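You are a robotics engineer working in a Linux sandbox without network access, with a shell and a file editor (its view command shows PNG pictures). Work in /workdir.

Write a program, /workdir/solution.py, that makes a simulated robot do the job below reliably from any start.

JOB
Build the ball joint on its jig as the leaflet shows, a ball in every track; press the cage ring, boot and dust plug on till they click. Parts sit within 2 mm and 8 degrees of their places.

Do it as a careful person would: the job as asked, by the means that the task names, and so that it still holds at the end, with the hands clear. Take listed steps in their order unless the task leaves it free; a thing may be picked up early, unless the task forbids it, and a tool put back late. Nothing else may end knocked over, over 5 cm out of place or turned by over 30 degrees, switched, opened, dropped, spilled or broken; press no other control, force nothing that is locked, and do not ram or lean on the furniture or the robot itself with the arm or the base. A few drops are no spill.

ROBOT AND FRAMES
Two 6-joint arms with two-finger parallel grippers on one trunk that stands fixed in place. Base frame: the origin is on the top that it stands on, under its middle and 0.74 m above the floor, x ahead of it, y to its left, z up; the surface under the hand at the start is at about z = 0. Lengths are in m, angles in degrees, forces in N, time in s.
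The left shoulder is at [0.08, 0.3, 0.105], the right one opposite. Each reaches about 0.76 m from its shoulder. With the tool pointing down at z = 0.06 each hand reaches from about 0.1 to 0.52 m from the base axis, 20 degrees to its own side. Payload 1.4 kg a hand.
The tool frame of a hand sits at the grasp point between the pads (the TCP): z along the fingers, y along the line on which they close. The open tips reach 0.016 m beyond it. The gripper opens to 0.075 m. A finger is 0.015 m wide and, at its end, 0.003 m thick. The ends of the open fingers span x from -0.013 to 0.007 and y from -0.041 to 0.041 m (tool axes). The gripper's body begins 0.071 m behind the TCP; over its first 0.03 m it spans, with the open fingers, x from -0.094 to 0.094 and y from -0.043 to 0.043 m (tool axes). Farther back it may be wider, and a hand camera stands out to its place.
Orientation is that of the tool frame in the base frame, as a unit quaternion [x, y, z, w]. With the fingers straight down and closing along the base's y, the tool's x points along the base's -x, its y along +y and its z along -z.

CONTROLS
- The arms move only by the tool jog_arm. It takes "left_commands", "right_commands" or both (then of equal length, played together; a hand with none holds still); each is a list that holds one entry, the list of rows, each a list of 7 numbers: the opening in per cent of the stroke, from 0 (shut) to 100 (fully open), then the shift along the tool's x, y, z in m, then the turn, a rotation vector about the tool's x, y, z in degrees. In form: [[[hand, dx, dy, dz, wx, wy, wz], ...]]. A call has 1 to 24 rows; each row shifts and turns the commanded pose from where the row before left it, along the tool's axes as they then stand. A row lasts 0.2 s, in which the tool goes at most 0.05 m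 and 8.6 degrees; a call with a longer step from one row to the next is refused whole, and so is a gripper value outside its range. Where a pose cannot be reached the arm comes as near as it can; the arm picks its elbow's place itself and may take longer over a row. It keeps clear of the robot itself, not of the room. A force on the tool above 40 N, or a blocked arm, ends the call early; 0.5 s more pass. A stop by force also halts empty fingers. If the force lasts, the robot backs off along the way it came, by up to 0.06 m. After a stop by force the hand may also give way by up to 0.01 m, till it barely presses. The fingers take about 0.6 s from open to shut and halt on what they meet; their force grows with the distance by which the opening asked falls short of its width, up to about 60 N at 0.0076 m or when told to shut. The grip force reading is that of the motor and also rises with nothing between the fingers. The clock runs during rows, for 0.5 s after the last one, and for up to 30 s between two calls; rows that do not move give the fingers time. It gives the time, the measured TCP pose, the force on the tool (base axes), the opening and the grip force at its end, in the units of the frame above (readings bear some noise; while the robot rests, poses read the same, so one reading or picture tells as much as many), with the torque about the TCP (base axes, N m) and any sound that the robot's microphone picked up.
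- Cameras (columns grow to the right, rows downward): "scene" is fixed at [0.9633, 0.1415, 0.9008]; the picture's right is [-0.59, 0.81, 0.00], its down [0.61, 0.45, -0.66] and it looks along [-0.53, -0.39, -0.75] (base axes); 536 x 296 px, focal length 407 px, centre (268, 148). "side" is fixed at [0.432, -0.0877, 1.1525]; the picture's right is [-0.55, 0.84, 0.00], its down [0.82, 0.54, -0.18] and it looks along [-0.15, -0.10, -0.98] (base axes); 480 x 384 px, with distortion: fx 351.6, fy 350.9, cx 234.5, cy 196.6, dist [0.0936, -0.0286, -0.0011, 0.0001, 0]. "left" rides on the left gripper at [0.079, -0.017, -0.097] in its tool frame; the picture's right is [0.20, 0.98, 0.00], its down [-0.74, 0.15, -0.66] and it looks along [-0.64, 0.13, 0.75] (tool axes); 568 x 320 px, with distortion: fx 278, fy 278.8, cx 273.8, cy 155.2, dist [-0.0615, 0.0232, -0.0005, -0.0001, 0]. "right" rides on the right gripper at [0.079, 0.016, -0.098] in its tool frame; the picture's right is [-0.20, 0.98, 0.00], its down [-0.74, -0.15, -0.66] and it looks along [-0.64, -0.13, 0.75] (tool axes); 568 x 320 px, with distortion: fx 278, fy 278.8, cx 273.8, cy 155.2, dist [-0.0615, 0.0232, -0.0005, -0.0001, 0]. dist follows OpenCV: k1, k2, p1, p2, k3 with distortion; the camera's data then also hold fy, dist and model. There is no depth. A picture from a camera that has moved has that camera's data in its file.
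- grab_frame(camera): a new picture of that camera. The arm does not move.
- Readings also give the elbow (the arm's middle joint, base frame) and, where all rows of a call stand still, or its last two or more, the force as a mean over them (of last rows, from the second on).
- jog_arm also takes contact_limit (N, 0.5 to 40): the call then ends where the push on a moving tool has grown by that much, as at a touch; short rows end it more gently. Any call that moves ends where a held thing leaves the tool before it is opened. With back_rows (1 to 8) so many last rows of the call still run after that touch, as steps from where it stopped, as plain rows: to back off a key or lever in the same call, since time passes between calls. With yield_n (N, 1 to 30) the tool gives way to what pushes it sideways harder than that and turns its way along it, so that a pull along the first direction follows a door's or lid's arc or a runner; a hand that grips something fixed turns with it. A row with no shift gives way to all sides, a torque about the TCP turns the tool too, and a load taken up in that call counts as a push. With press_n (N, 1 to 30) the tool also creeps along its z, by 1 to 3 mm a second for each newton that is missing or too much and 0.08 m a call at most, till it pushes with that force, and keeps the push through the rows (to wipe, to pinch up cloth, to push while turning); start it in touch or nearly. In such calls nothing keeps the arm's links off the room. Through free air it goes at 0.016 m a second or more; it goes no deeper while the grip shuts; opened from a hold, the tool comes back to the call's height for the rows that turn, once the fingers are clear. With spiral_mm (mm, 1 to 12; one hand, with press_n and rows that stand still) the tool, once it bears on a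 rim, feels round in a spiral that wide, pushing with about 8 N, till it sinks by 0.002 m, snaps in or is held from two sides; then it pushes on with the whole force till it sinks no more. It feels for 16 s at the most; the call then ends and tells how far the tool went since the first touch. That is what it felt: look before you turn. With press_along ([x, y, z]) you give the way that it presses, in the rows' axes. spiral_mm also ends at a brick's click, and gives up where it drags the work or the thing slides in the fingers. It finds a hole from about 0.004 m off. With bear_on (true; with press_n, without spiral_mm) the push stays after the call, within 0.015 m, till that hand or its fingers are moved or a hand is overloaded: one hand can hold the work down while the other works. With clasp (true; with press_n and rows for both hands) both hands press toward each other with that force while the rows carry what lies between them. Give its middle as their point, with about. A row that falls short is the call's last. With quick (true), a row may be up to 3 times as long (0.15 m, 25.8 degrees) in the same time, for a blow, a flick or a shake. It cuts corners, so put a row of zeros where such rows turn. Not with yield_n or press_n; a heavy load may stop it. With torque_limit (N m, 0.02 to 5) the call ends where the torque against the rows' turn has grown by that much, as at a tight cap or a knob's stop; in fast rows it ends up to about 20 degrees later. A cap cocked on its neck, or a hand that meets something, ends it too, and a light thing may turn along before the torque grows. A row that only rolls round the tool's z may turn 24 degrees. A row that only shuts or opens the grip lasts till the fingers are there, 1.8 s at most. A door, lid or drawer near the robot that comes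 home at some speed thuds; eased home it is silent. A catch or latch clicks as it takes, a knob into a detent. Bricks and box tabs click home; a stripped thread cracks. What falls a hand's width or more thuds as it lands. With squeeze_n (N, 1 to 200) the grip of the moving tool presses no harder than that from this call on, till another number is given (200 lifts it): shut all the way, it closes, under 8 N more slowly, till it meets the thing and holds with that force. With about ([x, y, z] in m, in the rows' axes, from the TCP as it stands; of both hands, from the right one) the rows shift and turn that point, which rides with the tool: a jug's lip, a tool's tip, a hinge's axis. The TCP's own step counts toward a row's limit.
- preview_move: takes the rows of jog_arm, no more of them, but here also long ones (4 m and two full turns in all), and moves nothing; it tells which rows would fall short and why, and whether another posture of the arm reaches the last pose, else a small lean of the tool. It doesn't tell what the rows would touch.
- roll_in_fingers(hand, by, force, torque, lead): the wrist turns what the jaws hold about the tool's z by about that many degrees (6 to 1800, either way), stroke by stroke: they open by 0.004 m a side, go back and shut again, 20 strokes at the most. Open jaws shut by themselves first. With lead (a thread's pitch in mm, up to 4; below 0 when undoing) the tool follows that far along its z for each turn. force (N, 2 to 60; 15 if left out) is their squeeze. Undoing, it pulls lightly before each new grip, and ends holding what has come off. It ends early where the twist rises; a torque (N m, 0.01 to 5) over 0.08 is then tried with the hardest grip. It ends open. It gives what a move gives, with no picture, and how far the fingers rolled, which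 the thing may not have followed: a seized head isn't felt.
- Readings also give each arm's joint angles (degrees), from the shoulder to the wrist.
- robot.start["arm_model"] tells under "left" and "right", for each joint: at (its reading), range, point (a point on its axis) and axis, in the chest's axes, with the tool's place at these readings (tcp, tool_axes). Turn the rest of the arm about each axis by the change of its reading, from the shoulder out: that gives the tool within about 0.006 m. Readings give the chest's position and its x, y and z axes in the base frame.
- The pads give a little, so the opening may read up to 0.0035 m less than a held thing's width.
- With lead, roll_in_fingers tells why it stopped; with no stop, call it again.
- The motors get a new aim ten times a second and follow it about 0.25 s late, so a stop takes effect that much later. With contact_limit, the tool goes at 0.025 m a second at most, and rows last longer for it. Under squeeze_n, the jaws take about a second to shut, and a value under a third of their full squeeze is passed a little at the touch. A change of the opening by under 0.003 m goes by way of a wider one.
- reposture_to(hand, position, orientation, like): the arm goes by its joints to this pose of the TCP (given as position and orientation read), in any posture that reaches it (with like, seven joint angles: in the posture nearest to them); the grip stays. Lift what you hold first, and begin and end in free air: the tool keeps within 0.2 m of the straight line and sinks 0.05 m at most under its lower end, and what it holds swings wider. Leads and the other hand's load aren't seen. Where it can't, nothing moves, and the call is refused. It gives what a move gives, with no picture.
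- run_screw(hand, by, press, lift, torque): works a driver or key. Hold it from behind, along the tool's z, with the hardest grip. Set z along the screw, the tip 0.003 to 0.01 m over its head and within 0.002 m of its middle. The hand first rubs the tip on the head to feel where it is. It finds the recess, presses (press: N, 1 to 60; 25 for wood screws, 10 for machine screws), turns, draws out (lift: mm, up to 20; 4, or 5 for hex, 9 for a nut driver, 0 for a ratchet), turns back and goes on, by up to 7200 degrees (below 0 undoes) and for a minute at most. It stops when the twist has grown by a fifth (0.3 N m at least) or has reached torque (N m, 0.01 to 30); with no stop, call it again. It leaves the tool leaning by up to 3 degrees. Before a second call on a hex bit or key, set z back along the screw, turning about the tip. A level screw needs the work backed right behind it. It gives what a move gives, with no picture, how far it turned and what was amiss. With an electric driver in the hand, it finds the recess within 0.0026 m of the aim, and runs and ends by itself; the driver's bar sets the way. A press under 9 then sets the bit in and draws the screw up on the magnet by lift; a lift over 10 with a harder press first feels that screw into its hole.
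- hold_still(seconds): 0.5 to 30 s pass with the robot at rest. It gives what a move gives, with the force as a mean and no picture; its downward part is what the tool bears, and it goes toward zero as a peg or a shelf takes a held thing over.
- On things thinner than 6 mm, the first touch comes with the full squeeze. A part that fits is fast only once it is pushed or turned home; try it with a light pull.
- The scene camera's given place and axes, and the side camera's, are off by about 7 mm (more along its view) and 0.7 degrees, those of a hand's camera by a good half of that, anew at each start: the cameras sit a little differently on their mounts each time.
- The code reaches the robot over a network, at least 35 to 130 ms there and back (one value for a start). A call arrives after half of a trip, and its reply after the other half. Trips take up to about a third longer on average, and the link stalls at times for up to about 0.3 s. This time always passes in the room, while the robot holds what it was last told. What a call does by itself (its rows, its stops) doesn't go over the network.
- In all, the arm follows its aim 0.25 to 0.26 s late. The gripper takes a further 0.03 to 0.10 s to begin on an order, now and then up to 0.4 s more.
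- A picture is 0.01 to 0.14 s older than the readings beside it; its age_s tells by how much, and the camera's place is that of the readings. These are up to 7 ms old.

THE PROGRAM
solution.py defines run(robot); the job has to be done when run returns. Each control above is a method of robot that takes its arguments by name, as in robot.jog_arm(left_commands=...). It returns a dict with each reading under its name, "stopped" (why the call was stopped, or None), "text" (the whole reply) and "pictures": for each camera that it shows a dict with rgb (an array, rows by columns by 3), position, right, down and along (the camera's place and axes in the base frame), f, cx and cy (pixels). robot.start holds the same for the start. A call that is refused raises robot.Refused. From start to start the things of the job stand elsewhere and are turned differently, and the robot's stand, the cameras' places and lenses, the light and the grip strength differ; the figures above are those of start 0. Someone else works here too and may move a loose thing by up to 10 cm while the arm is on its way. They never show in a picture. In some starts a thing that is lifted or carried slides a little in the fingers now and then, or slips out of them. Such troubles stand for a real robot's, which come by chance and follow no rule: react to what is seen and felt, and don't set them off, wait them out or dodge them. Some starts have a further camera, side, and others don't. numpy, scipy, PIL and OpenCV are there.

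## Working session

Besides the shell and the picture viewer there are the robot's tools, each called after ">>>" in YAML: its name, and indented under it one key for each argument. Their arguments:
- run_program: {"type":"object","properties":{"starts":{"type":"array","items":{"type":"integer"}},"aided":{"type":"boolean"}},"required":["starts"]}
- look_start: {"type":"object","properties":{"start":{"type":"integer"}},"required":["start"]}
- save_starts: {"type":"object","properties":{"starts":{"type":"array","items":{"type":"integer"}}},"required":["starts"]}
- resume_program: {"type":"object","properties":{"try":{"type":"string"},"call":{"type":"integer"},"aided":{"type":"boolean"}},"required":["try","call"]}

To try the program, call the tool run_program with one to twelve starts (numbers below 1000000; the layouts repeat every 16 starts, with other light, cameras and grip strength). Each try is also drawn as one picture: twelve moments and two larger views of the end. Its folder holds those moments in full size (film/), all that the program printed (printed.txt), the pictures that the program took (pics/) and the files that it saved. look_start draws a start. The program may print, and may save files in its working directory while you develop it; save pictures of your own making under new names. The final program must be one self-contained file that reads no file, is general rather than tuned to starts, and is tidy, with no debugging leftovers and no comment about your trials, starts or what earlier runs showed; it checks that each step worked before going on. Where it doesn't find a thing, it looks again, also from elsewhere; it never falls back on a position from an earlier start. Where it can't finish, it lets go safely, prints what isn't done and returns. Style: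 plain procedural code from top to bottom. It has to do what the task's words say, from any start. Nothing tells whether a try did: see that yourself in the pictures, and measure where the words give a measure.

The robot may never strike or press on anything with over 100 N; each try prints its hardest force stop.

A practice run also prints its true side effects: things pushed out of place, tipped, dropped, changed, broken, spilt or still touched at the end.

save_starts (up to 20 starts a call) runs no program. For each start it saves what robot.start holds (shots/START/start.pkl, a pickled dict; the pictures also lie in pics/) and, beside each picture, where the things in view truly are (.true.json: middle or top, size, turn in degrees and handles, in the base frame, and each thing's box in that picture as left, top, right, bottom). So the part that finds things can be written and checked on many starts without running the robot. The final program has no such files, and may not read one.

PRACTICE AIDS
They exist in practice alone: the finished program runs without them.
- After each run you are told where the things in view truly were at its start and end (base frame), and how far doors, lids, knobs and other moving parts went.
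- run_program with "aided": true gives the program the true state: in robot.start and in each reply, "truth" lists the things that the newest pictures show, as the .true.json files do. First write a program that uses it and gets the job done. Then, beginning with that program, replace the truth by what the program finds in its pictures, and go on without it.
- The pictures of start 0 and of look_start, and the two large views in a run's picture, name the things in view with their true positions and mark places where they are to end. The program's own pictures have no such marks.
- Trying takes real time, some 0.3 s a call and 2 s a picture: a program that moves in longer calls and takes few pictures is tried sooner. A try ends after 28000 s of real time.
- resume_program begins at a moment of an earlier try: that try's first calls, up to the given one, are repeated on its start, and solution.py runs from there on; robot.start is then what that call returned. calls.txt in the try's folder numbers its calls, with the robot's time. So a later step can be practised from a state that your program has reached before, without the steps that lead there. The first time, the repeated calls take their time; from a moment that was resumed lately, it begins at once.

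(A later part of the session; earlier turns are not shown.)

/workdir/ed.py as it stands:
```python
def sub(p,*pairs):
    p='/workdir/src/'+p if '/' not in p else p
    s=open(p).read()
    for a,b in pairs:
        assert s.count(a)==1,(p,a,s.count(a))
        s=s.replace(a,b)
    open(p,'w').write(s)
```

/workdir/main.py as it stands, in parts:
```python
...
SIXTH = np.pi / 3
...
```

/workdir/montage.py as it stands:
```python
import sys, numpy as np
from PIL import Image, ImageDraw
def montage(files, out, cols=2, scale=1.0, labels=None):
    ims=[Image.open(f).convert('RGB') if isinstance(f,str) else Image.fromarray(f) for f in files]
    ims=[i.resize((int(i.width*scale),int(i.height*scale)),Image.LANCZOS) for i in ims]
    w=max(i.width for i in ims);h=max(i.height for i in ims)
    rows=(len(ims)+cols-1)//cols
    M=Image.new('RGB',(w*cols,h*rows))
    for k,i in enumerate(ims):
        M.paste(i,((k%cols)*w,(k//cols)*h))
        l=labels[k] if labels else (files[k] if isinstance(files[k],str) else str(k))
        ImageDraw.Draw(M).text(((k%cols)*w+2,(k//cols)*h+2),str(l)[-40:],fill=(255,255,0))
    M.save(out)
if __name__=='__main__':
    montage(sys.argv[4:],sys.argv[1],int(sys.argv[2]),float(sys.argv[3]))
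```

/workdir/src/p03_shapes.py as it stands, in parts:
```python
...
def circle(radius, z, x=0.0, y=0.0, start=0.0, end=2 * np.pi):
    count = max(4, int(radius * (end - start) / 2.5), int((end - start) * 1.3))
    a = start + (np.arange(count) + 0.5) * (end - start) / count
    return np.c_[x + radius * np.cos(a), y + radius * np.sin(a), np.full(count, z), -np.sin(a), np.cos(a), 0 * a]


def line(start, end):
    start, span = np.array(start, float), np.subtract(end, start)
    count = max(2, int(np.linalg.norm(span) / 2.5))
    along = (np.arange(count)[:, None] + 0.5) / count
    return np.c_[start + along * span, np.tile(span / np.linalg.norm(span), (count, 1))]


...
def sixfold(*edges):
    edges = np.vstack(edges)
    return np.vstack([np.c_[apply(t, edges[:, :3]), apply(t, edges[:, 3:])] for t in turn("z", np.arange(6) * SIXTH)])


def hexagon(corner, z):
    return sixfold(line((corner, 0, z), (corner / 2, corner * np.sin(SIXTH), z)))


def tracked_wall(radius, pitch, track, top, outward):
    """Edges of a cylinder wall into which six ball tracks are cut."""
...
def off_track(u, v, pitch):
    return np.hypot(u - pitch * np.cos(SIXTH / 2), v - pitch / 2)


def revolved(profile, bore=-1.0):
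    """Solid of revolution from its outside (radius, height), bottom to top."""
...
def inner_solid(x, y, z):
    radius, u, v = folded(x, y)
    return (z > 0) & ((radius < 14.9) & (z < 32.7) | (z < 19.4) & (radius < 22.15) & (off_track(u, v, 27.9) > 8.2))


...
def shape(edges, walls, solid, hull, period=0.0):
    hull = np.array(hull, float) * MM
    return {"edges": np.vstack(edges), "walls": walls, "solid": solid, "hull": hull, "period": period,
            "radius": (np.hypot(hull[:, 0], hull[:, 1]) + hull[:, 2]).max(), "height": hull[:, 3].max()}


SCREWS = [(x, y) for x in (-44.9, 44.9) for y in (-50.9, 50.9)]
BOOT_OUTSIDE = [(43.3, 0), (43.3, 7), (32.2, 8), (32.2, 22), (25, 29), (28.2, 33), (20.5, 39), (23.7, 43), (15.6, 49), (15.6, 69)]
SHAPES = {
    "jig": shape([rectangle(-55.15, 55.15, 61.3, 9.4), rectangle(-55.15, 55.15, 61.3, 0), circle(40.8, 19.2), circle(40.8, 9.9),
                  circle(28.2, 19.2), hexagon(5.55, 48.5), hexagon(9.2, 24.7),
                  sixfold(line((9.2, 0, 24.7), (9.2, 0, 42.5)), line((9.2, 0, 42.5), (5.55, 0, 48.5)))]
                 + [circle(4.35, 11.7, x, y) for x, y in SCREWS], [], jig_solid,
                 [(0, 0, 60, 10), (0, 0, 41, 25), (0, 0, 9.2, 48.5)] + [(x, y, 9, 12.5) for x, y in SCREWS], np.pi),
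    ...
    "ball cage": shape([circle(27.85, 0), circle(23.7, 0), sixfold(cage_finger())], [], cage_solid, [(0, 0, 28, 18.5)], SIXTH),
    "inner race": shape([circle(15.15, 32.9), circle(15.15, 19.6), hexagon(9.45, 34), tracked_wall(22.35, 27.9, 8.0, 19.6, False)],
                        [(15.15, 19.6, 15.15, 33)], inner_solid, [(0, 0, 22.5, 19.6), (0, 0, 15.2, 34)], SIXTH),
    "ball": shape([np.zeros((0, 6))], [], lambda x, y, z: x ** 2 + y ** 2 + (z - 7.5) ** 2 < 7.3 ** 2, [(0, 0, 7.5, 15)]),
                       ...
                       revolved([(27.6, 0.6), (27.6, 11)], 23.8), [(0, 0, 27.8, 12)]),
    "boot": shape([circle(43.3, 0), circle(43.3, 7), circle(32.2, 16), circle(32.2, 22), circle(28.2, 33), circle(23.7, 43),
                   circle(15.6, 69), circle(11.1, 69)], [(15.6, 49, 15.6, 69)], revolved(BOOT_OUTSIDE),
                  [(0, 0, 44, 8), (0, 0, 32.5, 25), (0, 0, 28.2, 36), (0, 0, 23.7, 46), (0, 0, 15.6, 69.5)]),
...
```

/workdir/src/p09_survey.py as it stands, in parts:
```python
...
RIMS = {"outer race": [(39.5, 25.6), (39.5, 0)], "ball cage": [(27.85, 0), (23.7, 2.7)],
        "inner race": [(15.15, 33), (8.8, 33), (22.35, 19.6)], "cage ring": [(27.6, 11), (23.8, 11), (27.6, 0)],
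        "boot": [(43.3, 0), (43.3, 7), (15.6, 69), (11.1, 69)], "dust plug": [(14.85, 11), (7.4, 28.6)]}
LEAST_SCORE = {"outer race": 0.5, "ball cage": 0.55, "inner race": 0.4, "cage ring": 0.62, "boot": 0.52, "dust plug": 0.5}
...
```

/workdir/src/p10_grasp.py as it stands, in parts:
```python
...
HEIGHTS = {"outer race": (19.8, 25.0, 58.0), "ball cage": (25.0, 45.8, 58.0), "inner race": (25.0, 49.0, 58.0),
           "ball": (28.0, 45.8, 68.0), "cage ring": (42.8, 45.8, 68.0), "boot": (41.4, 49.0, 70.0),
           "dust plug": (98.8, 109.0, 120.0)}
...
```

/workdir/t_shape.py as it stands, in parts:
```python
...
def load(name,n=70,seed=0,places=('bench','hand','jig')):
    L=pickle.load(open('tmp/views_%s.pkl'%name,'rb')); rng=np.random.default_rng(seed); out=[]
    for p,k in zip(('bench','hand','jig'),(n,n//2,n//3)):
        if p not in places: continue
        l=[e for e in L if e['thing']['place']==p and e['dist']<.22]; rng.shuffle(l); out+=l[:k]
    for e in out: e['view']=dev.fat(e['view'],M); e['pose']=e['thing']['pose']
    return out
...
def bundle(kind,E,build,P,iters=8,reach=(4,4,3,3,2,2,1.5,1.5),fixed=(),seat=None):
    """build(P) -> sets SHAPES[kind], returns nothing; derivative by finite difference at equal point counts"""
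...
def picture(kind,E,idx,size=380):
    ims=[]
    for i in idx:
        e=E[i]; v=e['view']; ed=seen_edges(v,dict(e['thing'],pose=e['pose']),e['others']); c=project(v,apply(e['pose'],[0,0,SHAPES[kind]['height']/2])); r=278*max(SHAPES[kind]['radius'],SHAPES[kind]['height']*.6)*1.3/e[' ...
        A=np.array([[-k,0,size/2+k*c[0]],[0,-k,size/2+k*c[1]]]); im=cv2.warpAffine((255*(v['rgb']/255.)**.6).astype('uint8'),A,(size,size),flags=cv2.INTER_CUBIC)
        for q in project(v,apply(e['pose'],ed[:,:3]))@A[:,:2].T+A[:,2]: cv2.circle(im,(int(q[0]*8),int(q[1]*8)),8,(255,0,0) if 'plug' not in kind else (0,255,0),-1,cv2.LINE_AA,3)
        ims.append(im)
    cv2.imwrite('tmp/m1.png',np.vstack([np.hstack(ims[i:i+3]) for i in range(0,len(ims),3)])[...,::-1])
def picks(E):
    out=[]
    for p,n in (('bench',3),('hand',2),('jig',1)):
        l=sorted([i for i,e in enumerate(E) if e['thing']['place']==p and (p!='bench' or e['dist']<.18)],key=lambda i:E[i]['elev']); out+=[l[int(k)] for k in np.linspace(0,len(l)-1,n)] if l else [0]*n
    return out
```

```bash
cd /workdir && cat src/p12*.py src/p13*.py; cat dev2.py solution.py sm.py show.py lg.py
```

```text
# ---------------------------------------------------------------- putting a part in its place

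SNAPPING = ("cage ring", "boot", "dust plug")
TOLERANCES = {"inner race": 1.3 * MM, "ball": 1.5 * MM, "outer race": 0.8 * MM}


def easiest_hold(job, hand, places, costs_at):
    """The place, turned within the held part's symmetry, that is easiest to reach; None if none can be."""
    thing = job[hand]["held"]
    kind, turns = thing["kind"], turn("z", np.arange(0, 2 * np.pi - 1e-6, SHAPES[thing["kind"]]["period"] or 15 * DEG))
    holds_ = turns @ inverse(thing["in_tool"])
    if kind == "ball":
        holds_ = grasps(kind).reshape(-1, 4, 4)
        holds_[:, :3, 3] = [0, 0, BALL] - holds_[:, :3, :3] @ apply(thing["in_tool"], [0, 0, BALL])
    costs = np.array([costs_at(place, holds_) for place in places])
    if not np.isfinite(costs).any():
        return None
    which, how = np.unravel_index(costs.argmin(), costs.shape)
    if kind == "ball":
        thing["in_tool"] = inverse(holds_[how])
        return places[which]
    return places[which] @ turns[how]


def tool_for(job, hand, seat, height):
    """The tool's pose with the held part's foot that high over a seat, which is given relative to the jig."""
    return jig_pose(job) @ seat @ shift(z=height) @ inverse(job[hand]["held"]["in_tool"])


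def off_seat(job, hand, seat):
    """The held part's pose relative to its seat."""
    return inverse(jig_pose(job) @ seat) @ true_tool(job, hand) @ job[hand]["held"]["in_tool"]


def carry(job, hand, seat, height, lowest):
    """Bring the held part to a height over a seat, from where it can go on down to the lowest height."""
    goal, down = (joints_for(hand, tool_for(job, hand, seat, z)) for z in (height, lowest))
    take_turn(job, hand, goal[None])
    if joint_room(np.array([goal, down])).min() < 0 or not travel(job, hand, goal, GENTLE, onward=[down]):
        bar(job, hand, np.nan_to_num(goal, nan=9.0))
        raise Mishap("there is no clear way for the %s" % job[hand]["held"]["kind"])


def let_go(job, hand, place, pose, rise):
    """Take the load off the arm, open the fingers a little and lift them away."""
    thing = job[hand]["held"]
    go_straight(job, hand, true_tool(job, hand), SLOW, push=0)
    set_grip(job, hand, GRIPS[thing["kind"]][1] * MM + 6 * MM)
    job[hand]["held"], thing["place"] = None, place
    set_pose(job, thing, pose)
    lift(job, hand, rise)
    chart_obstacles(job)


def set_down(job, hand, spot=None):
    """Put the held part on a free spot of the bench."""
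    thing, here = job[hand]["held"], true_tool(job, hand)[:3, 3]
    kind, over = thing["kind"], CLUTTER + MARGIN
    spots = [spot] if spot is not None else sorted(free_spots(job, kind), key=lambda spot: np.linalg.norm(spot[:3, 3] - here))[:8]
    spot = easiest_hold(job, hand, spots, lambda spot, holds_: pose_costs(job, hand, spot @ holds_, over, open_width(kind)))
    if spot is None:
        raise Trouble("there is no room to set the %s down" % kind)
    seat = inverse(jig_pose(job)) @ spot
    carry(job, hand, seat, over, 0.0)
    go_straight(job, hand, tool_for(job, hand, seat, 4 * MM), SLOW)
    thing["borne"] = False
    go_straight(job, hand, tool_for(job, hand, seat, -1.5 * MM), SLOW, push=0)
    thing.update(sights=[], raised=False, merit=0.5)
    let_go(job, hand, "bench", spot, pick_rise(dict(thing, pose=spot)))


def check_both(job, hand):
    """Measure the held part and the jig in one picture."""
    view = look(job, hand)
    check_held(job, hand, view)
    return check_jig(job, hand, view)


def line_up(job, hand, seat, height, tolerance):
    """Bring the held part over its seat, looking at both, till it is within the tolerance."""
    for _ in range(4):
        go_straight(job, hand, tool_for(job, hand, seat, height), SLOW)
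        settle(job, hand, tool_for(job, hand, seat, height), tolerance)
        seen = check_both(job, hand)
        off = off_seat(job, hand, seat)
        note(job, "off %s %.1f tilt %.1f" % (off[:3, 3] / MM, yaw_of(off) / DEG, tilt_of(off) / DEG), None, None)
        if seen and np.linalg.norm(off[:2, 3]) < 1.4 * tolerance and tilt_of(off) < 1.5 * DEG:
            return
    if not seen:
        raise Mishap("the jig cannot be made out")


def feel_round(job, hand, seat, radius):
    """Bear lightly on the rim and slide the part round in a small circle, twisting it to and fro."""
    height, keyed = off_seat(job, hand, seat)[2, 3], SHAPES[job[hand]["held"]["kind"]]["period"] > 0
    angles = np.linspace(0, 2 * np.pi, 13)
    seats = [seat @ shift(radius * np.cos(a), radius * np.sin(a)) @ turn("z", keyed * radius / 0.03 * np.sin(2 * a)) for a in angles]
    path = joints_for(hand, np.array([tool_for(job, hand, place, height) for place in seats + [seat]]))
    if joint_room(path).min() < 0:
        raise Mishap("a pose is out of the %s arm's reach" % hand)
    follow(job, hand, path, SLOW / 3, push=3.0)


def lower_in(job, hand, seat, height, entered):
    """Lower the held part to a height, feeling round till its foot is below the height entered."""
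    go_straight(job, hand, tool_for(job, hand, seat, height), SLOW / 2, push=0)
    for radius in (0.0, 1.0 * MM, 1.8 * MM, 2.6 * MM):
        if radius:
            feel_round(job, hand, seat, radius)
            go_straight(job, hand, tool_for(job, hand, seat, max(height, off_seat(job, hand, seat)[2, 3] - 3 * MM)), SLOW, push=0)
        check_both(job, hand)
        off = off_seat(job, hand, seat)
        note(job, "down %s %.1f tilt %.1f of %.1f %s" % (off[:3, 3] / MM, yaw_of(off) / DEG, tilt_of(off) / DEG, height / MM, job["heard"]), None, None)
        if off[2, 3] < entered or "snap" in job["heard"]:
            return
    raise Mishap("the %s does not go in" % job[hand]["held"]["kind"])


def press_home(job, hand, seat, sits):
    """Press harder step by step till the part is heard to snap in."""
    for force in (5.0, 9.0, 14.0, 20.0, 26.0):
        if "snap" in job["heard"]:
            break
        go_straight(job, hand, tool_for(job, hand, seat, sits), SLOW, push=force)
        note(job, "press %.0f %s %s" % (force, off_seat(job, hand, seat)[:3, 3] / MM, job["heard"]), None, None)
    if "snap" not in job["heard"]:
        raise Mishap("the %s did not click" % job[hand]["held"]["kind"])


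def mount_part(job, hand):
    """Carry the held part to the jig and put it in its place."""
    thing = job[hand]["held"]
    kind = thing["kind"]
    sits, meets, over = np.array(HEIGHTS[kind]) * MM
    seat = easiest_hold(job, hand, free_seats(job, kind), lambda seat, holds_: seat_costs(job, hand, kind, seat, holds_))
    if seat is None:
        set_down(job, hand)
        raise Mishap("the %s has to be taken anew" % kind)
    carry(job, hand, seat, over, release_height(kind, inverse(thing["in_tool"])))
    check_both(job, hand)
    settle(job, hand, tool_for(job, hand, seat, over), 2 * MM)
    line_up(job, hand, seat, meets + 3 * MM, TOLERANCES.get(kind, 0.6 * MM))
    job["heard"], loose = "", release_height(kind, inverse(thing["in_tool"]))
    if kind == "ball":
        go_straight(job, hand, tool_for(job, hand, seat, loose), SLOW, push=0)
    elif kind in SNAPPING:
        lower_in(job, hand, seat, max(sits, meets - 6 * MM), max(sits + 1.5 * MM, meets - 2.5 * MM))
        press_home(job, hand, seat, sits)
    else:
        lower_in(job, hand, seat, loose - (loose == sits) * MM, loose + 1.7 * MM)
    thing["borne"] = False
    let_go(job, hand, "jig", jig_pose(job) @ seat @ shift(z=sits), over - loose)
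    check_mounted(job, hand, thing)


def check_mounted(job, hand, thing):
    view = look(job, hand)
    check_jig(job, hand, view)
    fit = locate(view, thing, spread((1, 1, 2), (1, 1, 3)), others_than(job, thing))
    note(job, "mounted " + thing["kind"], view, fit)
    if fit is not None:
        off = inverse(thing["pose"]) @ fit["pose"]
        note(job, "   seated %s %.1f tilt %.1f" % (off[:3, 3] / MM, yaw_of(off) / DEG, tilt_of(off) / DEG), None, None)


# ---------------------------------------------------------------- the job

ORDER = ["outer race", "ball cage", "inner race"] + ["ball"] * 6 + ["cage ring", "boot", "dust plug"]


def recover(job):
    """After a mishap: note what has slipped out of the fingers, and lift the working hand clear."""
    for hand in [hand for hand in SIDE if "calibrated" in job[hand] and not job[hand]["parked"]]:
        send_commands(job, hand, [], SLOW, rest=3)
        thing, tool = job[hand]["held"], true_tool(job, hand)
        if thing is not None and not holds(job, hand, thing["kind"]):
            job[hand]["held"] = None
            forget(job, thing)
            suspect(job, tool[:3, 3], 0.2 if thing["kind"] == "ball" else 0.1)
        lowest = thing["pose"][2, 3] if job[hand]["held"] else tool[2, 3] - TIP
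        work = max(part["pose"][2, 3] + SHAPES[part["kind"]]["height"] for part in mounted(job))
        lift(job, hand, (work if over_plate(job, tool[:3, 3]) else CLUTTER) + MARGIN - lowest)


def fit_part(job, kind, aside=False):
    """Get one part into its place, or only aside, trying again after each mishap."""
    failures = 0
    for _ in range(14):
        try:
            hand = next((hand for hand in SIDE if job[hand]["held"]), None)
            if hand is not None and (aside or failures % 3 == 0):
                set_down(job, hand)
                hand = None
            if aside and not on_plate(job):
                return
            if hand is None:
                hand, spot = take(job, kind, aside)
                failures = 0
                if spot is not None:
                    set_down(job, hand, spot)
                    continue
            mount_part(job, hand)
            return
        except Mishap as mishap:
            print("trying again:", mishap)
            failures += 1
            for _ in range(3):
                with suppress(Mishap):
                    recover(job)
                    break
    raise Trouble("the %s could not be fitted" % kind)


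def prepare(job):
    """Find the jig, correct the nearer arm by it, look the bench over, and take balls off the jig's plate."""
    start_filter(job)
    start_arms(job)
    hand = find_jig(job)
    start_chart(job)
    start_search(job)
    take_turn(job, hand)
    for _ in range(6):
        if missing(job):
            search_once(job, [hand])
    with suppress(Trouble):
        fit_part(job, "ball", aside=True)


def stand_clear(job):
    """Set down what is still held and draw the arms that have worked back from the jig."""
    for hand in SIDE:
        if job[hand]["held"] is not None:
            set_down(job, hand)
        if "calibrated" in job[hand] and not job[hand]["parked"]:
            park(job, hand)


def run(robot):
    job = {"robot": robot, "things": [], "heard": "", "dice": np.random.default_rng(1)}
    left = list(ORDER)
    try:
        prepare(job)
        while left:
            fit_part(job, left[0])
            del left[0]
        print("the ball joint is built")
    except (Trouble, robot.Refused) as trouble:
        print("stopped: %s. Not fitted: %s" % (trouble, ", ".join(left)))
    try:
        stand_clear(job)
    except (Trouble, robot.Refused) as trouble:
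        print("the arms could not be drawn back:", trouble)
"""dev run wrapper: logging, notes, pickled job for resuming"""
import sys,pickle,traceback,time,numpy as np,main as M,dev
from main import *
NAME={'steel ball':'ball','rubber boot':'boot'}
def wrap_run(robot,body,resume=None):
    R=dev.Proxy(robot); notes=[]; sys.stdout=open('out.txt','w',buffering=1); snaps={}
    if resume:
        src,n=resume; job=pickle.load(open('/workdir/runs/%s/snaps.pkl'%src,'rb'))[n]; job=pickle.loads(job); base=n
    else: job={'heard':'','things':[],'dice':np.random.default_rng(1)}; base=0
    def truth(kind,pose):
        T=[t for t in (R.truth or []) if NAME.get(t['name'],t['name'])==kind]
        if not T: return ''
        c=apply(pose,[0,0,SHAPES[kind]['height']/2]); t=min(T,key=lambda t:np.linalg.norm(t['centre']-c))
        return 'TRUE c %s d %s yaw %.1f tilt %s'%(np.array(t['centre'])/MM,(c-t['centre'])/MM,wrap(t['yaw']+30,60),t['tilt'])
    def note(what,view=None,fit=None):
        if what=='observe': what+=' '+' '.join('%s%d,%d:%.2f'%(t['kind'][:1] if t['kind']=='ball' else t['kind'][-4:],*(t['pose'][:2,3]/MM),t['merit']) for t in on_bench(job))
        k=what.replace('held ','').replace('mounted ','').split(' ')[0:2]; kind=next((x for x in (' '.join(k),k[0]) if x in SHAPES),None)
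        print(base+len(R.log),'#%d'%len(notes) if view else '',what,'' if fit is None else '%.2f %d %s y%.1f t%.1f %s'%(fit['score'],fit['points'],fit['pose'][:3,3]/MM,wrap(yaw_of(fit['pose'])/DEG,60),tilt_of(fit['pose'])/DEG,truth(kind,fit['pose']) if kind else ''))
        if view:
            v=dev.slim(view); v.pop('hues',0); v.pop('bare',0); v.update(truth=R.truth,jig=jig_pose(job),things=[dict(t) for t in job['things']],call=base+len(R.log),bench=np.median(job[view['hand']].get('bench samples',[[0,0,0]])[-1500:],0))
            notes.append((what,v,fit))
    def snap(label):
        n=base+len(R.log); snaps[n]=pickle.dumps({k:v for k,v in job.items() if k not in('robot','note','snap')}); print('SNAP',n,label,'clock',R.log[-1][2].get('clock') if R.log else None)
    job.update(robot=R,note=note,snap=snap)
    try: body(job)
    except Exception: traceback.print_exc(file=sys.stdout); print(traceback.format_exc()[-300:],file=sys.__stdout__)
    finally:
        pickle.dump(snaps,open('snaps.pkl','wb')); pickle.dump(notes,open('notes.pkl','wb'))
        R.log=[(n,k,{a:b for a,b in r.items() if a!='pictures'}) for n,k,r in R.log]; R.save()
import sys; sys.path.insert(0,'/workdir')
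from main import *
import dev2
def body(job):
    prepare(job); print('missing',missing(job))
    for kind in ORDER:
        job['snap'](kind); fit_part(job,kind)
    job['snap']('end'); stand_clear(job); print('DONE'); print('DONE',file=sys.__stdout__)
def run(robot): dev2.wrap_run(robot,body)
"""sm.py RUN : short summary of each start of a run"""
import sys,glob,re
for d in sorted(glob.glob('/workdir/runs/%s_*'%sys.argv[1]),key=lambda d:int(d.split('start')[-1])):
    t=open(d+'/out.txt').read().split('\n'); out=[]; last=''
    for l in t:
        if l.startswith('SNAP'): w=l.split(); last='%s@%s'%(' '.join(w[2:-2]),w[1])
        elif l.startswith('trying') or l.startswith('main.') or 'Error' in l or l.startswith('DONE') or l.startswith('stopped') or l.startswith('missing') and '[]' not in l:
            m=last+': '+l.replace('trying again: ','')[:110]
            if out and out[-1][0]==m: out[-1][1]+=1
            else: out.append([m,1])
    print(d.split('/')[-1],' | '.join(m+(' x%d'%n if n>1 else '') for m,n in out))
"""show.py RUN ids... : overlay montage of notes (crop with c=)"""
import sys,pickle,glob,cv2,numpy as np,main as M,dev
d=glob.glob('/workdir/runs/%s*'%sys.argv[1])[0]; N=pickle.load(open(d+'/notes.pkl','rb')); ims=[]; o=dict(a.split('=') for a in sys.argv[2:] if '=' in a)
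for a in [a for a in sys.argv[2:] if '=' not in a]:
    what,v,fit=N[int(a.rstrip('r'))]; im=dev.overlay(v,what,None if a.endswith('r') else fit,M)
    if 'full' not in o:
        c=(M.project(v,M.apply(v['tool'],[0,0,.03]))*2); c=np.array([1136,640])-c; r=int(o.get('r',200)); im=cv2.getRectSubPix(im,(2*r,2*r),(float(c[0]),float(c[1])))
        im=cv2.resize(im,(int(o.get('s',400)),)*2,interpolation=cv2.INTER_AREA if 2*r>int(o.get('s',400)) else cv2.INTER_CUBIC)
    else: im=cv2.resize(im,None,fx=float(o['full']),fy=float(o['full']),interpolation=cv2.INTER_AREA)
    cv2.putText(im,a+' '+what[:22],(3,14),0,.5,(255,255,0),1); ims.append(im)
n=int(o.get('n',4 if 'full' not in o else 2)); n=min(n,len(ims)); ims+=[ims[0]*0]*(-len(ims)%n)
cv2.imwrite('/workdir/tmp/m1.png',np.vstack([np.hstack(ims[i:i+n]) for i in range(0,len(ims),n)])[...,::-1])
"""lg.py RUN a b [text] : list calls a..b (1-based) of a run"""
import sys,pickle,glob,numpy as np
np.set_printoptions(suppress=True, precision=1, linewidth=220)
d=glob.glob('/workdir/runs/%s*'%sys.argv[1])[0]; L=pickle.load(open(d+'/log.pkl','rb'))['log']; a,b=int(sys.argv[2]),int(sys.argv[3])
for i in range(a,min(b,len(L))+1):
    n,k,r=L[i-1]; h='left' if any('left' in x for x in k) or k.get('camera')=='left' or k.get('hand')=='left' else 'right'
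    rows=k.get(h+'_commands',[[]])[0]
    s='%d %s %s rows=%d'%(i,n,h,len(rows))
    if rows: s+=' grip %.0f'%rows[-1][0]
    if h+'_position' in r: s+=' t=%.1f p=%s op=%.1f ff=%.0f F=%s q=%s'%(r.get('time',r.get('clock',0)) or 0,np.array(r[h+'_position'])*1000,r[h+'_opening']*1000,r[h+'_finger_force'],np.array(r[h+'_ft_force']),np.delete(r[h+'_joint angles'],2))
    print(s,r.get('stopped') or '',r.get('heard') or '')
    if len(sys.argv)>4: print('   ',r['text'][:int(sys.argv[4])])
```

```bash
cd /workdir && cat t_shape.py t_shape_boot.py t_collect.py ed.py build.sh; ls runs | tail -20; df -h . | tail -1
```

```text
"""bundle fit of edge groups (dr,dz) of a shape"""
import pickle,sys,numpy as np,main as M,dev,cv2
from main import *
def load(name,n=70,seed=0,places=('bench','hand','jig')):
    L=pickle.load(open('tmp/views_%s.pkl'%name,'rb')); rng=np.random.default_rng(seed); out=[]
    for p,k in zip(('bench','hand','jig'),(n,n//2,n//3)):
        if p not in places: continue
        l=[e for e in L if e['thing']['place']==p and e['dist']<.22]; rng.shuffle(l); out+=l[:k]
    for e in out: e['view']=dev.fat(e['view'],M); e['pose']=e['thing']['pose']
    return out
def truth_z(e):
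    t=e['thing']; T=[u for u in e['view']['truth'] if dev2name.get(u['name'],u['name'])==t['kind']]
    return T[0]['centre'][2]-T[0]['size'][2]/2 if T else None
dev2name={'rubber boot':'boot'}
def bundle(kind,E,build,P,iters=8,reach=(4,4,3,3,2,2,1.5,1.5),fixed=(),seat=None):
    """build(P) -> sets SHAPES[kind], returns nothing; derivative by finite difference at equal point counts"""
    P=dict(P); names=[k for k in P if k not in fixed]; P0=dict(P)
    for e in E:
        z=truth_z(e); t=e['thing']; z={'bench':0.0,'jig':seat}.get(t['place'],z)
        if z is None: z=t['pose'][2,3]
        e['prior']=t['pose'].copy(); e['prior'][2,3]=z
        if t['place']=='bench': e['prior']=upright(e['prior'])
        e['cov']=spread((3,3,1.2),(.5,.5,3) if t['place']!='hand' else (1,1,3)); e['others']=[u for u in e['view']['things'] if u['kind']!=kind and (u['kind']!='ball' or u.get('merit',1)>.2)]
    build(P); keep=[]
    for e in E:
        f=locate(e['view'],dict(e['thing'],pose=e['prior']),e['cov'],e['others'])
        if f is not None and f['score']>.45 and f['points']>50: e['pose']=f['pose']; keep.append(e)
    E[:]=keep
    for it in range(iters):
        H=np.diag([1/3.**2]*len(names)); g=np.array([(P0[k]-P[k])/9 for k in names]); back=[]; rms=[]
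        for e in E:
            v=e['view']; eye=apply(inverse(e['pose']),v['camera'][:3,3]); build(P); ed=outline(kind,eye)
            m=in_sight(v,apply(e['pose'],ed[:,:3]),[dict(e['thing'],pose=e['pose'])]+e['others'])
            if m.sum()<12: back.append(None); continue
            px,nm=edge_pixels(v,e['pose'],ed[m]); off,w=edge_offsets(v,px,nm,reach[it]); w=w/.4**2/(1+(off/(reach[it]/3.5))**2)*min(1,80/m.sum())
            A=(pixel_slopes(v,e['pose'],ed[m,:3])*nm[:,:,None]).sum(1); B=[]
            for k in names:
                build({**P,k:P[k]+1e-4}); e2=outline(kind,eye); B.append(((project(v,apply(e['pose'],e2[m,:3]))-px)*nm).sum(1)/1e-4 if len(e2)==len(ed) else 0*off)
            B=np.array(B).T; S=np.linalg.inv(e['cov']); away=pose_to_step(inverse(e['prior'])@e['pose'])
            AA=np.linalg.inv(A.T@(w[:,None]*A)+S); AB=A.T@(w[:,None]*B); ga=A.T@(w*off)-S@away
            H+=B.T@(w[:,None]*B)-AB.T@AA@AB; g+=B.T@(w*off)-AB.T@AA@ga; back.append((AA,AB,ga)); rms.append(np.sqrt((w*off**2).sum()/max(w.sum(),1e-9)))
        d=np.linalg.solve(H,g)
        for k,x in zip(names,d): P[k]+=x
        for e,b in zip(E,back):
            if b: e['pose']=e['pose']@step_to_pose(b[0]@(b[2]-b[1]@d))
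    build(P); sd=np.sqrt(np.diag(np.linalg.inv(H)))
    print(kind,len(E),'rms %.2f'%np.mean(rms),' '.join('%s=%.2f(%.2f)'%(k,P[k],s) for k,s in zip(names,sd)))
    for p in ('bench','hand','jig'):
        l=[e for e in E if e['thing']['place']==p]
        if l: print('  ',p,len(l),'dz %.2f +- %.2f'%(np.mean([(e['pose']-e['prior'])[2,3] for e in l])/MM,np.std([(e['pose']-e['prior'])[2,3] for e in l])/MM),'score %.2f'%np.mean([agreement(e['view'],e['pose'],seen_edges(e['view'],dict(e['thing'],pose=e['pose']),e['others'])) for e in l]))
    return P
def picture(kind,E,idx,size=380):
    ims=[]
    for i in idx:
        e=E[i]; v=e['view']; ed=seen_edges(v,dict(e['thing'],pose=e['pose']),e['others']); c=project(v,apply(e['pose'],[0,0,SHAPES[kind]['height']/2])); r=278*max(SHAPES[kind]['radius'],SHAPES[kind]['height']*.6)*1.3/e['dist']; k=size/2/r
        A=np.array([[-k,0,size/2+k*c[0]],[0,-k,size/2+k*c[1]]]); im=cv2.warpAffine((255*(v['rgb']/255.)**.6).astype('uint8'),A,(size,size),flags=cv2.INTER_CUBIC)
        for q in project(v,apply(e['pose'],ed[:,:3]))@A[:,:2].T+A[:,2]: cv2.circle(im,(int(q[0]*8),int(q[1]*8)),8,(255,0,0) if 'plug' not in kind else (0,255,0),-1,cv2.LINE_AA,3)
        ims.append(im)
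    cv2.imwrite('tmp/m1.png',np.vstack([np.hstack(ims[i:i+3]) for i in range(0,len(ims),3)])[...,::-1])
def picks(E):
    out=[]
    for p,n in (('bench',3),('hand',2),('jig',1)):
        l=sorted([i for i,e in enumerate(E) if e['thing']['place']==p and (p!='bench' or e['dist']<.18)],key=lambda i:E[i]['elev']); out+=[l[int(k)] for k in np.linspace(0,len(l)-1,n)] if l else [0]*n
    return out
from t_shape import *
def build(P):
    p=type('o',(),P); S=SHAPES['boot']
    S['edges']=np.vstack([circle(p.r0,p.z0),circle(p.r1,p.z1),circle(p.r2,p.z2),circle(p.r3,p.z3),circle(p.r4,p.z4),circle(p.r5,p.z5),circle(p.r6,p.z6),circle(p.r7,p.z7)])
    S['walls']=[(p.rw,50,p.rw,66)]
    S['solid']=revolved([(p.r0,0),(p.r1,p.z1),(31,p.z1+.1),(31,p.z2-.1),(p.r2,p.z2),(p.r3,p.z3),(24.5,29),(p.r4,p.z4),(20,39),(p.r5,p.z5),(15.4,49),(p.r6,p.z6)])
E=load('boot',60)
P=dict(r0=43.3,z0=0,r1=43.3,z1=7,r2=33,z2=17,r3=33,z3=23,r4=29,z4=34,r5=24,z5=44,r6=15.4,z6=68.5,r7=11.1,z7=68.5,rw=15.5)
P=bundle('boot',E,build,P,seat=.0393); P=bundle('boot',E,build,P,seat=.0393); picture('boot',E,picks(E))
"""collect views in which a kind is seen: tmp/views_<kind>.pkl"""
import pickle,glob,sys,numpy as np,main as M,dev
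from main import *
out={k:[] for k in SHAPES if k!='ball'}
for d in sorted(glob.glob('runs/01[78]_*')):
    N=pickle.load(open(d+'/notes.pkl','rb')); seen=set()
    for i,(w,v,f) in enumerate(N):
        key=v['rgb'][::40,::40].tobytes()
        if key in seen: continue
        seen.add(key)
        for t in v['things']:
            if t['kind'] in out and t['kind']!='jig':
                c=apply(t['pose'],[[0,0,SHAPES[t['kind']]['height']/2]]); dist=np.linalg.norm(c-v['camera'][:3,3])
                if dist<0.27 and in_picture(v,project(v,c),25)[0]:
                    out[t['kind']].append(dict(run=d,i=i,view=v,thing=t,dist=dist,elev=np.arcsin((v['camera'][2,3]-c[0,2])/dist)/DEG))
for k,l in out.items():
    print(k,len(l),[(p,sum(e['thing']['place']==p for e in l)) for p in ('bench','hand','jig')]); pickle.dump(l,open('tmp/views_%s.pkl'%k.split()[-2 if k.endswith('race') else -1],'wb'))
def sub(p,*pairs):
    p='/workdir/src/'+p if '/' not in p else p
    s=open(p).read()
    for a,b in pairs:
        assert s.count(a)==1,(p,a,s.count(a))
        s=s.replace(a,b)
    open(p,'w').write(s)
#!/bin/bash
cd /workdir; cat src/p[0-9]*.py | sed -e :a -e '/^\n*$/{$d;N;ba' -e '}' > main.py; python3 -c "import ast;ast.parse(open('/workdir/main.py').read())"
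009_start4
009_start8
010_start7
011_start7
012_start7
013_start7
014_start7
015_start0
015_start14
015_start3
015_start6
016_start7
017_start0
017_start14
017_start3
017_start6
018_start0
018_start14
018_start2
018_start4
/dev/vda        252G  7.5G   74G  10% /
```

```bash
cd /workdir && python3 - <<'E'
from ed import sub
sub('p03_shapes.py',
('BOOT_OUTSIDE = [(43.3, 0), (43.3, 7), (32.2, 8), (32.2, 22), (25, 29), (28.2, 33), (20.5, 39), (23.7, 43), (15.6, 49), (15.6, 69)]',
 'BOOT_RIMS = [(42.65, 0), (41.4, 8), (32.3, 16.9), (32.3, 23.65), (28.3, 34.7), (23.85, 44.6), (15.55, 67.9)]\nBOOT_FOLDS = [(31, 8.1), (31, 16.8), (24.5, 29), (20, 39), (15.4, 49)]'),
('''shape([circle(43.3, 0), circle(43.3, 7), circle(32.2, 16), circle(32.2, 22), circle(28.2, 33), circle(23.7, 43),
                   circle(15.6, 69), circle(11.1, 69)], [(15.6, 49, 15.6, 69)], revolved(BOOT_OUTSIDE),''',
'''shape([circle(*rim) for rim in BOOT_RIMS] + [circle(11.25, 68.1)], [(15.8, 50, 15.8, 66)],
                  revolved(sorted(BOOT_RIMS + BOOT_FOLDS, key=lambda corner: corner[1])),'''))
sub('p09_survey.py',('"boot": [(43.3, 0), (43.3, 7), (15.6, 69), (11.1, 69)]','"boot": [(42.65, 0), (41.4, 8), (15.55, 68), (11.25, 68)]'))
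sub('p10_grasp.py',('"boot": (41.4, 49.0, 70.0)','"boot": (39.3, 49.5, 70.0)'))
E
./build.sh
cat > t_shape_inner.py <<'E'
from t_shape import *
def build(P):
    p=type('o',(),P); S=SHAPES['inner race']
    tw=tracked_wall(p.R,p.pitch,p.track,19.6,False); tw[:,2]=p.zb+tw[:,2]*(p.zt-p.zb)/19.6
    S['edges']=np.vstack([circle(p.r0,p.z0),circle(p.r1,p.z1),hexagon(p.hx,p.zh),tw])
    S['walls']=[(p.rw,19.6,p.rw,33)]
E=load('inner',60)
P=dict(r0=15.15,z0=32.9,r1=15.15,z1=19.6,hx=9.45,zh=34,R=22.35,pitch=27.9,track=8.0,zb=0,zt=19.6,rw=15.15)
P=bundle('inner race',E,build,P,seat=.025); P=bundle('inner race',E,build,P,seat=.025); picture('inner race',E,picks(E))
E
time python3 t_shape_inner.py
```

```text
inner race 67 rms 0.33 r0=15.20(0.05) z0=32.07(0.36) r1=15.12(0.06) z1=19.11(0.40) hx=9.50(0.03) zh=33.11(0.36) R=22.49(0.07) pitch=29.02(0.15) track=9.03(0.10) zb=-0.71(0.46) zt=19.36(0.40) rw=15.07(0.05)
   bench 21 dz -0.01 +- 0.75 score 0.51
   hand 30 dz 0.26 +- 0.77 score 0.58
   jig 16 dz -0.52 +- 1.03 score 0.64
inner race 66 rms 0.33 r0=15.20(0.05) z0=32.02(0.37) r1=15.09(0.06) z1=19.00(0.41) hx=9.50(0.03) zh=33.06(0.37) R=22.65(0.08) pitch=28.97(0.15) track=8.95(0.10) zb=-0.53(0.47) zt=19.36(0.41) rw=15.07(0.06)
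   bench 21 dz 0.07 +- 0.79 score 0.51
   hand 30 dz 0.26 +- 0.70 score 0.58
   jig 15 dz -0.62 +- 0.93 score 0.66
real	0m18.812s
user	0m17.791s
sys	0m0.863s
```

View /workdir/tmp/m1.png

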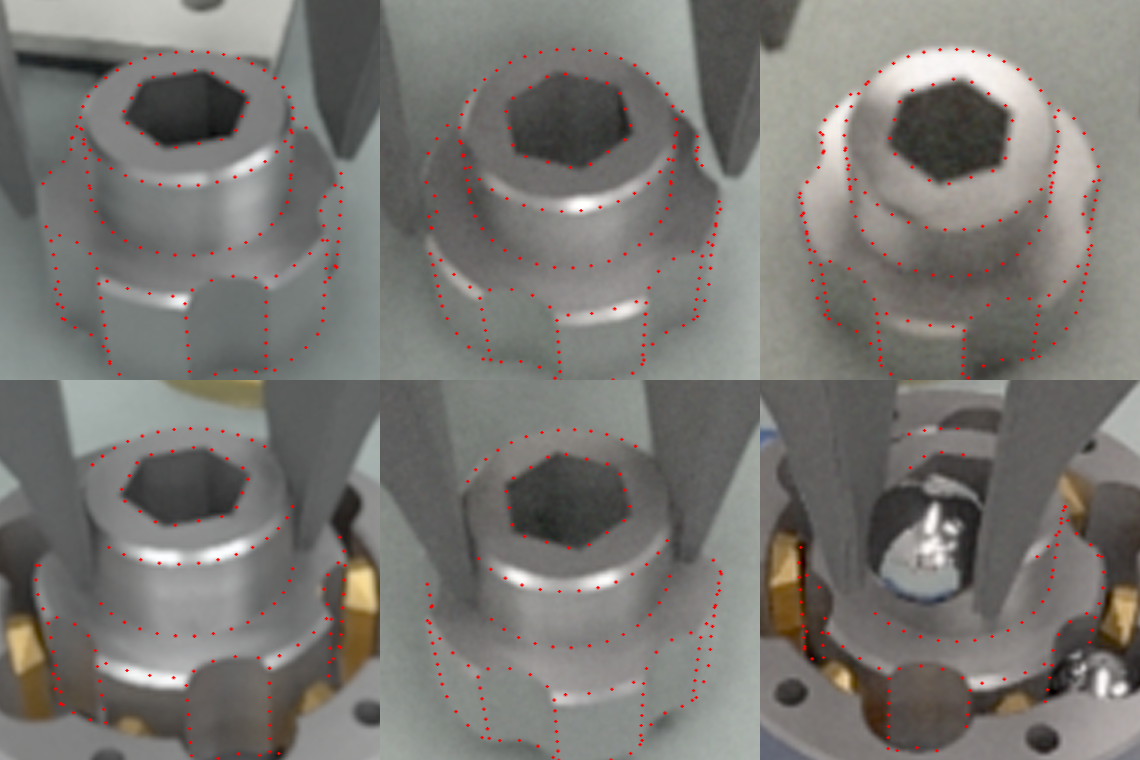

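```bash
cd /workdir && python3 - <<'E'
from ed import sub
sub('p03_shapes.py',
('shape([circle(15.15, 32.9), circle(15.15, 19.6), hexagon(9.45, 34), tracked_wall(22.35, 27.9, 8.0, 19.6, False)],\n                        [(15.15, 19.6, 15.15, 33)]',
 'shape([circle(15.2, 32.1), circle(15.1, 19.1), hexagon(9.5, 33.1), tracked_wall(22.6, 29.0, 9.0, 19.4, False)],\n                        [(15.1, 19.6, 15.1, 32)]'),
('(radius < 14.9) & (z < 32.7) | (z < 19.4) & (radius < 22.15) & (off_track(u, v, 27.9) > 8.2)','(radius < 14.85) & (z < 31.9) | (z < 18.9) & (radius < 22.35) & (off_track(u, v, 29.0) > 9.2)'))
sub('p09_survey.py',('[(15.15, 33), (8.8, 33), (22.35, 19.6)]','[(15.2, 32.5), (8.8, 32.5), (22.6, 19.4)]'))
E
./build.sh
cat > t_shape_rest.py <<'E'
from t_shape import *
import shutil
def ring(P):
    p=type('o',(),P); S=SHAPES['cage ring']
    S['edges']=np.vstack([circle(p.r0,p.z0),circle(p.r1,p.z1),circle(p.r2,p.z2),circle(p.r3,p.z3)]); S['walls']=[(p.rw,1,p.rw,11)]
    S['solid']=revolved([(min(p.r0,p.r1),p.z0+.1),(min(p.r0,p.r1),min(p.z1,p.z2)-.2)],max(p.r2,p.r3))
def plug(P):
    p=type('o',(),P); S=SHAPES['dust plug']
    S['edges']=np.vstack([circle(p.r0,p.z0),circle(p.r1,p.z1),circle(p.r2,p.z2),circle(p.r3,p.z3)]); S['walls']=[(p.rw,13,p.rw,28)]
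    S['solid']=revolved([(10,0),(10,p.z0),(p.r0,p.z0+.1),(p.r1,p.z1-.3),(p.r2,p.z1-.2),(p.r3,p.z3-.2)])
def outer(P):
    p=type('o',(),P); S=SHAPES['outer race']
    tw=tracked_wall(p.R,p.pitch,p.track,26,True); tw[:,2]=p.zb+tw[:,2]*(p.zt-p.zb)/26
    S['edges']=np.vstack([circle(p.r0,p.z0),circle(p.r1,p.z1),tw,sixfold(circle(p.rh,p.zh,p.xh))]); S['walls']=[(p.rw,0,p.rw,26)]
def cage(P):
    p=type('o',(),P); S=SHAPES['ball cage']
    edges=[circle(p.r2,p.z2,0,0,.215,SIXTH-.215),circle(p.r3,p.z3,0,0,.164,SIXTH-.164)]
    for side in (-1,1):
        for x,y,tip,zk,zt,w in ((p.xo,p.yo,p.to,p.ko,p.zo,p.wo),(p.xi,p.yi,p.ti,p.ki,p.zi,p.wi)):
            edges+=[line((x,side*y,2.7),(x,side*y,14.3)),line((x,side*y,zk),(tip,side*w,zt))]
    S['edges']=np.vstack([circle(p.r0,p.z0),circle(p.r1,p.z1),sixfold(*edges)])
J={'ring':('cage ring',ring,dict(r0=27.6,z0=.6,r1=27.6,z1=11.2,r2=23.8,z2=11.2,r3=23.8,z3=.6,rw=27.6),.044),
'plug':('dust plug',plug,dict(r0=14.85,z0=10.5,r1=14.85,z1=12.8,r2=7.4,z2=13,r3=7.4,z3=28.6,rw=7.4),.0985),
'outer':('outer race',outer,dict(r0=39.5,z0=25.6,r1=39.5,z1=0,R=28.85,pitch=27.35,track=7.8,zb=0,zt=26,rh=1.9,zh=26,xh=34.05,rw=39.5),.020),
'cage':('ball cage',cage,dict(r0=27.85,z0=0,r1=23.7,z1=0,r2=27.85,z2=2.7,r3=23.7,z3=2.7,xo=27.2,yo=5.95,to=27.75,ko=14.3,zo=18.5,wo=1,xi=23.4,yi=3.85,ti=24.6,ki=14.3,zi=18.5,wi=1),.025)}
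for name in sys.argv[1:]:
    kind,b,P,seat=J[name]; E=load(name,70)
    bundle(kind,E,b,P,iters=1,seat=seat,fixed=list(P)[1:],reach=(2,))
    P=bundle(kind,E,b,P,seat=seat); P=bundle(kind,E,b,P,seat=seat); picture(kind,E,picks(E),300); shutil.copy('tmp/m1.png','tmp/sh_%s.png'%name)
E
(python3 t_shape_rest.py ring outer > tmp/a.txt 2>&1 &) ; python3 t_shape_rest.py plug cage; sleep 15; cat tmp/a.txt; python3 montage.py tmp/m2.png 1 1 tmp/sh_ring.png tmp/sh_plug.png
```

```text
dust plug 67 rms 0.40 r0=14.84(0.01)
   bench 42 dz -0.32 +- 0.86 score 0.74
   hand 21 dz -0.22 +- 0.54 score 0.67
   jig 4 dz 1.08 +- 0.53 score 0.70
dust plug 67 rms 0.29 r0=14.36(0.04) z0=9.64(0.38) r1=14.81(0.04) z1=13.07(0.37) r2=7.71(0.03) z2=14.19(0.37) r3=7.76(0.02) z3=28.28(0.34) rw=7.64(0.03)
   bench 42 dz -0.21 +- 0.82 score 0.75
   hand 21 dz 0.20 +- 0.43 score 0.67
   jig 4 dz 1.15 +- 0.86 score 0.70
dust plug 66 rms 0.29 r0=14.37(0.04) z0=9.65(0.39) r1=14.81(0.04) z1=13.07(0.38) r2=7.71(0.03) z2=14.19(0.37) r3=7.76(0.02) z3=28.26(0.34) rw=7.66(0.03)
   bench 42 dz -0.20 +- 0.81 score 0.75
   hand 20 dz 0.19 +- 0.40 score 0.67
   jig 4 dz 1.14 +- 0.94 score 0.71
ball cage 64 rms 0.36 r0=27.71(0.01)
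   bench 24 dz 1.22 +- 1.32 score 0.71
   hand 35 dz -0.53 +- 0.70 score 0.69
   jig 5 dz -0.14 +- 0.35 score 0.59
ball cage 64 rms 0.26 r0=28.18(0.10) z0=0.08(0.47) r1=23.77(0.09) z1=-1.09(0.47) r2=28.19(0.10) z2=1.86(0.46) r3=23.74(0.08) z3=1.94(0.46) xo=27.52(0.10) yo=6.06(0.02) to=28.28(0.35) ko=13.45(0.43) zo=17.97(1.92) wo=0.63(2.30) xi=23.67(0.08) yi=3.88(0.02) ti=25.10(0.76) ki=13.50(0.43) zi=18.10(2.38) wi=0.65(1.68)
   bench 24 dz 0.92 +- 1.20 score 0.72
   hand 35 dz -0.59 +- 0.68 score 0.70
   jig 5 dz -0.46 +- 0.37 score 0.58
ball cage 64 rms 0.26 r0=28.22(0.10) z0=-0.02(0.47) r1=23.80(0.09) z1=-1.22(0.47) r2=28.21(0.10) z2=1.74(0.46) r3=23.76(0.08) z3=1.82(0.46) xo=27.54(0.10) yo=6.06(0.02) to=28.32(0.35) ko=13.35(0.43) zo=17.90(1.92) wo=0.58(2.31) xi=23.68(0.08) yi=3.89(0.02) ti=25.14(0.76) ki=13.40(0.43) zi=18.07(2.39) wi=0.62(1.67)
   bench 24 dz 0.91 +- 1.19 score 0.72
   hand 35 dz -0.57 +- 0.69 score 0.70
   jig 5 dz -0.40 +- 0.51 score 0.57
cage ring 83 rms 0.38 r0=27.53(0.01)
   bench 56 dz -0.68 +- 0.84 score 0.84
   hand 26 dz -0.68 +- 0.59 score 0.77
   jig 1 dz -0.12 +- 0.00 score 0.77
cage ring 83 rms 0.26 r0=27.84(0.08) z0=-0.15(0.38) r1=27.89(0.08) z1=10.03(0.35) r2=23.72(0.07) z2=9.85(0.36) r3=23.85(0.07) z3=-0.34(0.38) rw=27.80(0.08)
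   bench 56 dz -0.16 +- 0.77 score 0.85
   hand 26 dz 0.29 +- 0.49 score 0.78
   jig 1 dz 0.65 +- 0.00 score 0.76
cage ring 83 rms 0.25 r0=27.85(0.08) z0=-0.19(0.38) r1=27.90(0.08) z1=9.99(0.35) r2=23.73(0.07) z2=9.81(0.36) r3=23.86(0.07) z3=-0.38(0.38) rw=27.82(0.08)
   bench 56 dz -0.16 +- 0.77 score 0.85
   hand 26 dz 0.31 +- 0.50 score 0.78
   jig 1 dz 0.67 +- 0.00 score 0.75
outer race 83 rms 0.42 r0=39.56(0.01)
   bench 27 dz 0.28 +- 0.88 score 0.66
   hand 35 dz 0.17 +- 0.78 score 0.72
   jig 21 dz -0.30 +- 0.47 score 0.74
outer race 83 rms 0.28 r0=39.76(0.13) z0=25.25(0.37) r1=39.78(0.13) z1=0.79(0.45) R=28.74(0.09) pitch=27.23(0.09) track=7.79(0.03) zb=0.33(0.44) zt=26.15(0.37) rh=2.11(0.01) zh=26.20(0.37) xh=34.00(0.11) rw=39.79(0.13)
   bench 27 dz 0.33 +- 0.89 score 0.66
   hand 35 dz 0.05 +- 0.80 score 0.73
   jig 21 dz -0.49 +- 0.44 score 0.74
outer race 83 rms 0.28 r0=39.77(0.13) z0=25.25(0.37) r1=39.78(0.13) z1=0.80(0.45) R=28.73(0.09) pitch=27.24(0.09) track=7.78(0.03) zb=0.34(0.44) zt=26.15(0.37) rh=2.11(0.01) zh=26.20(0.37) xh=34.00(0.11) rw=39.80(0.13)
   bench 27 dz 0.34 +- 0.89 score 0.66
   hand 35 dz 0.03 +- 0.80 score 0.73
   jig 21 dz -0.49 +- 0.44 score 0.74
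```

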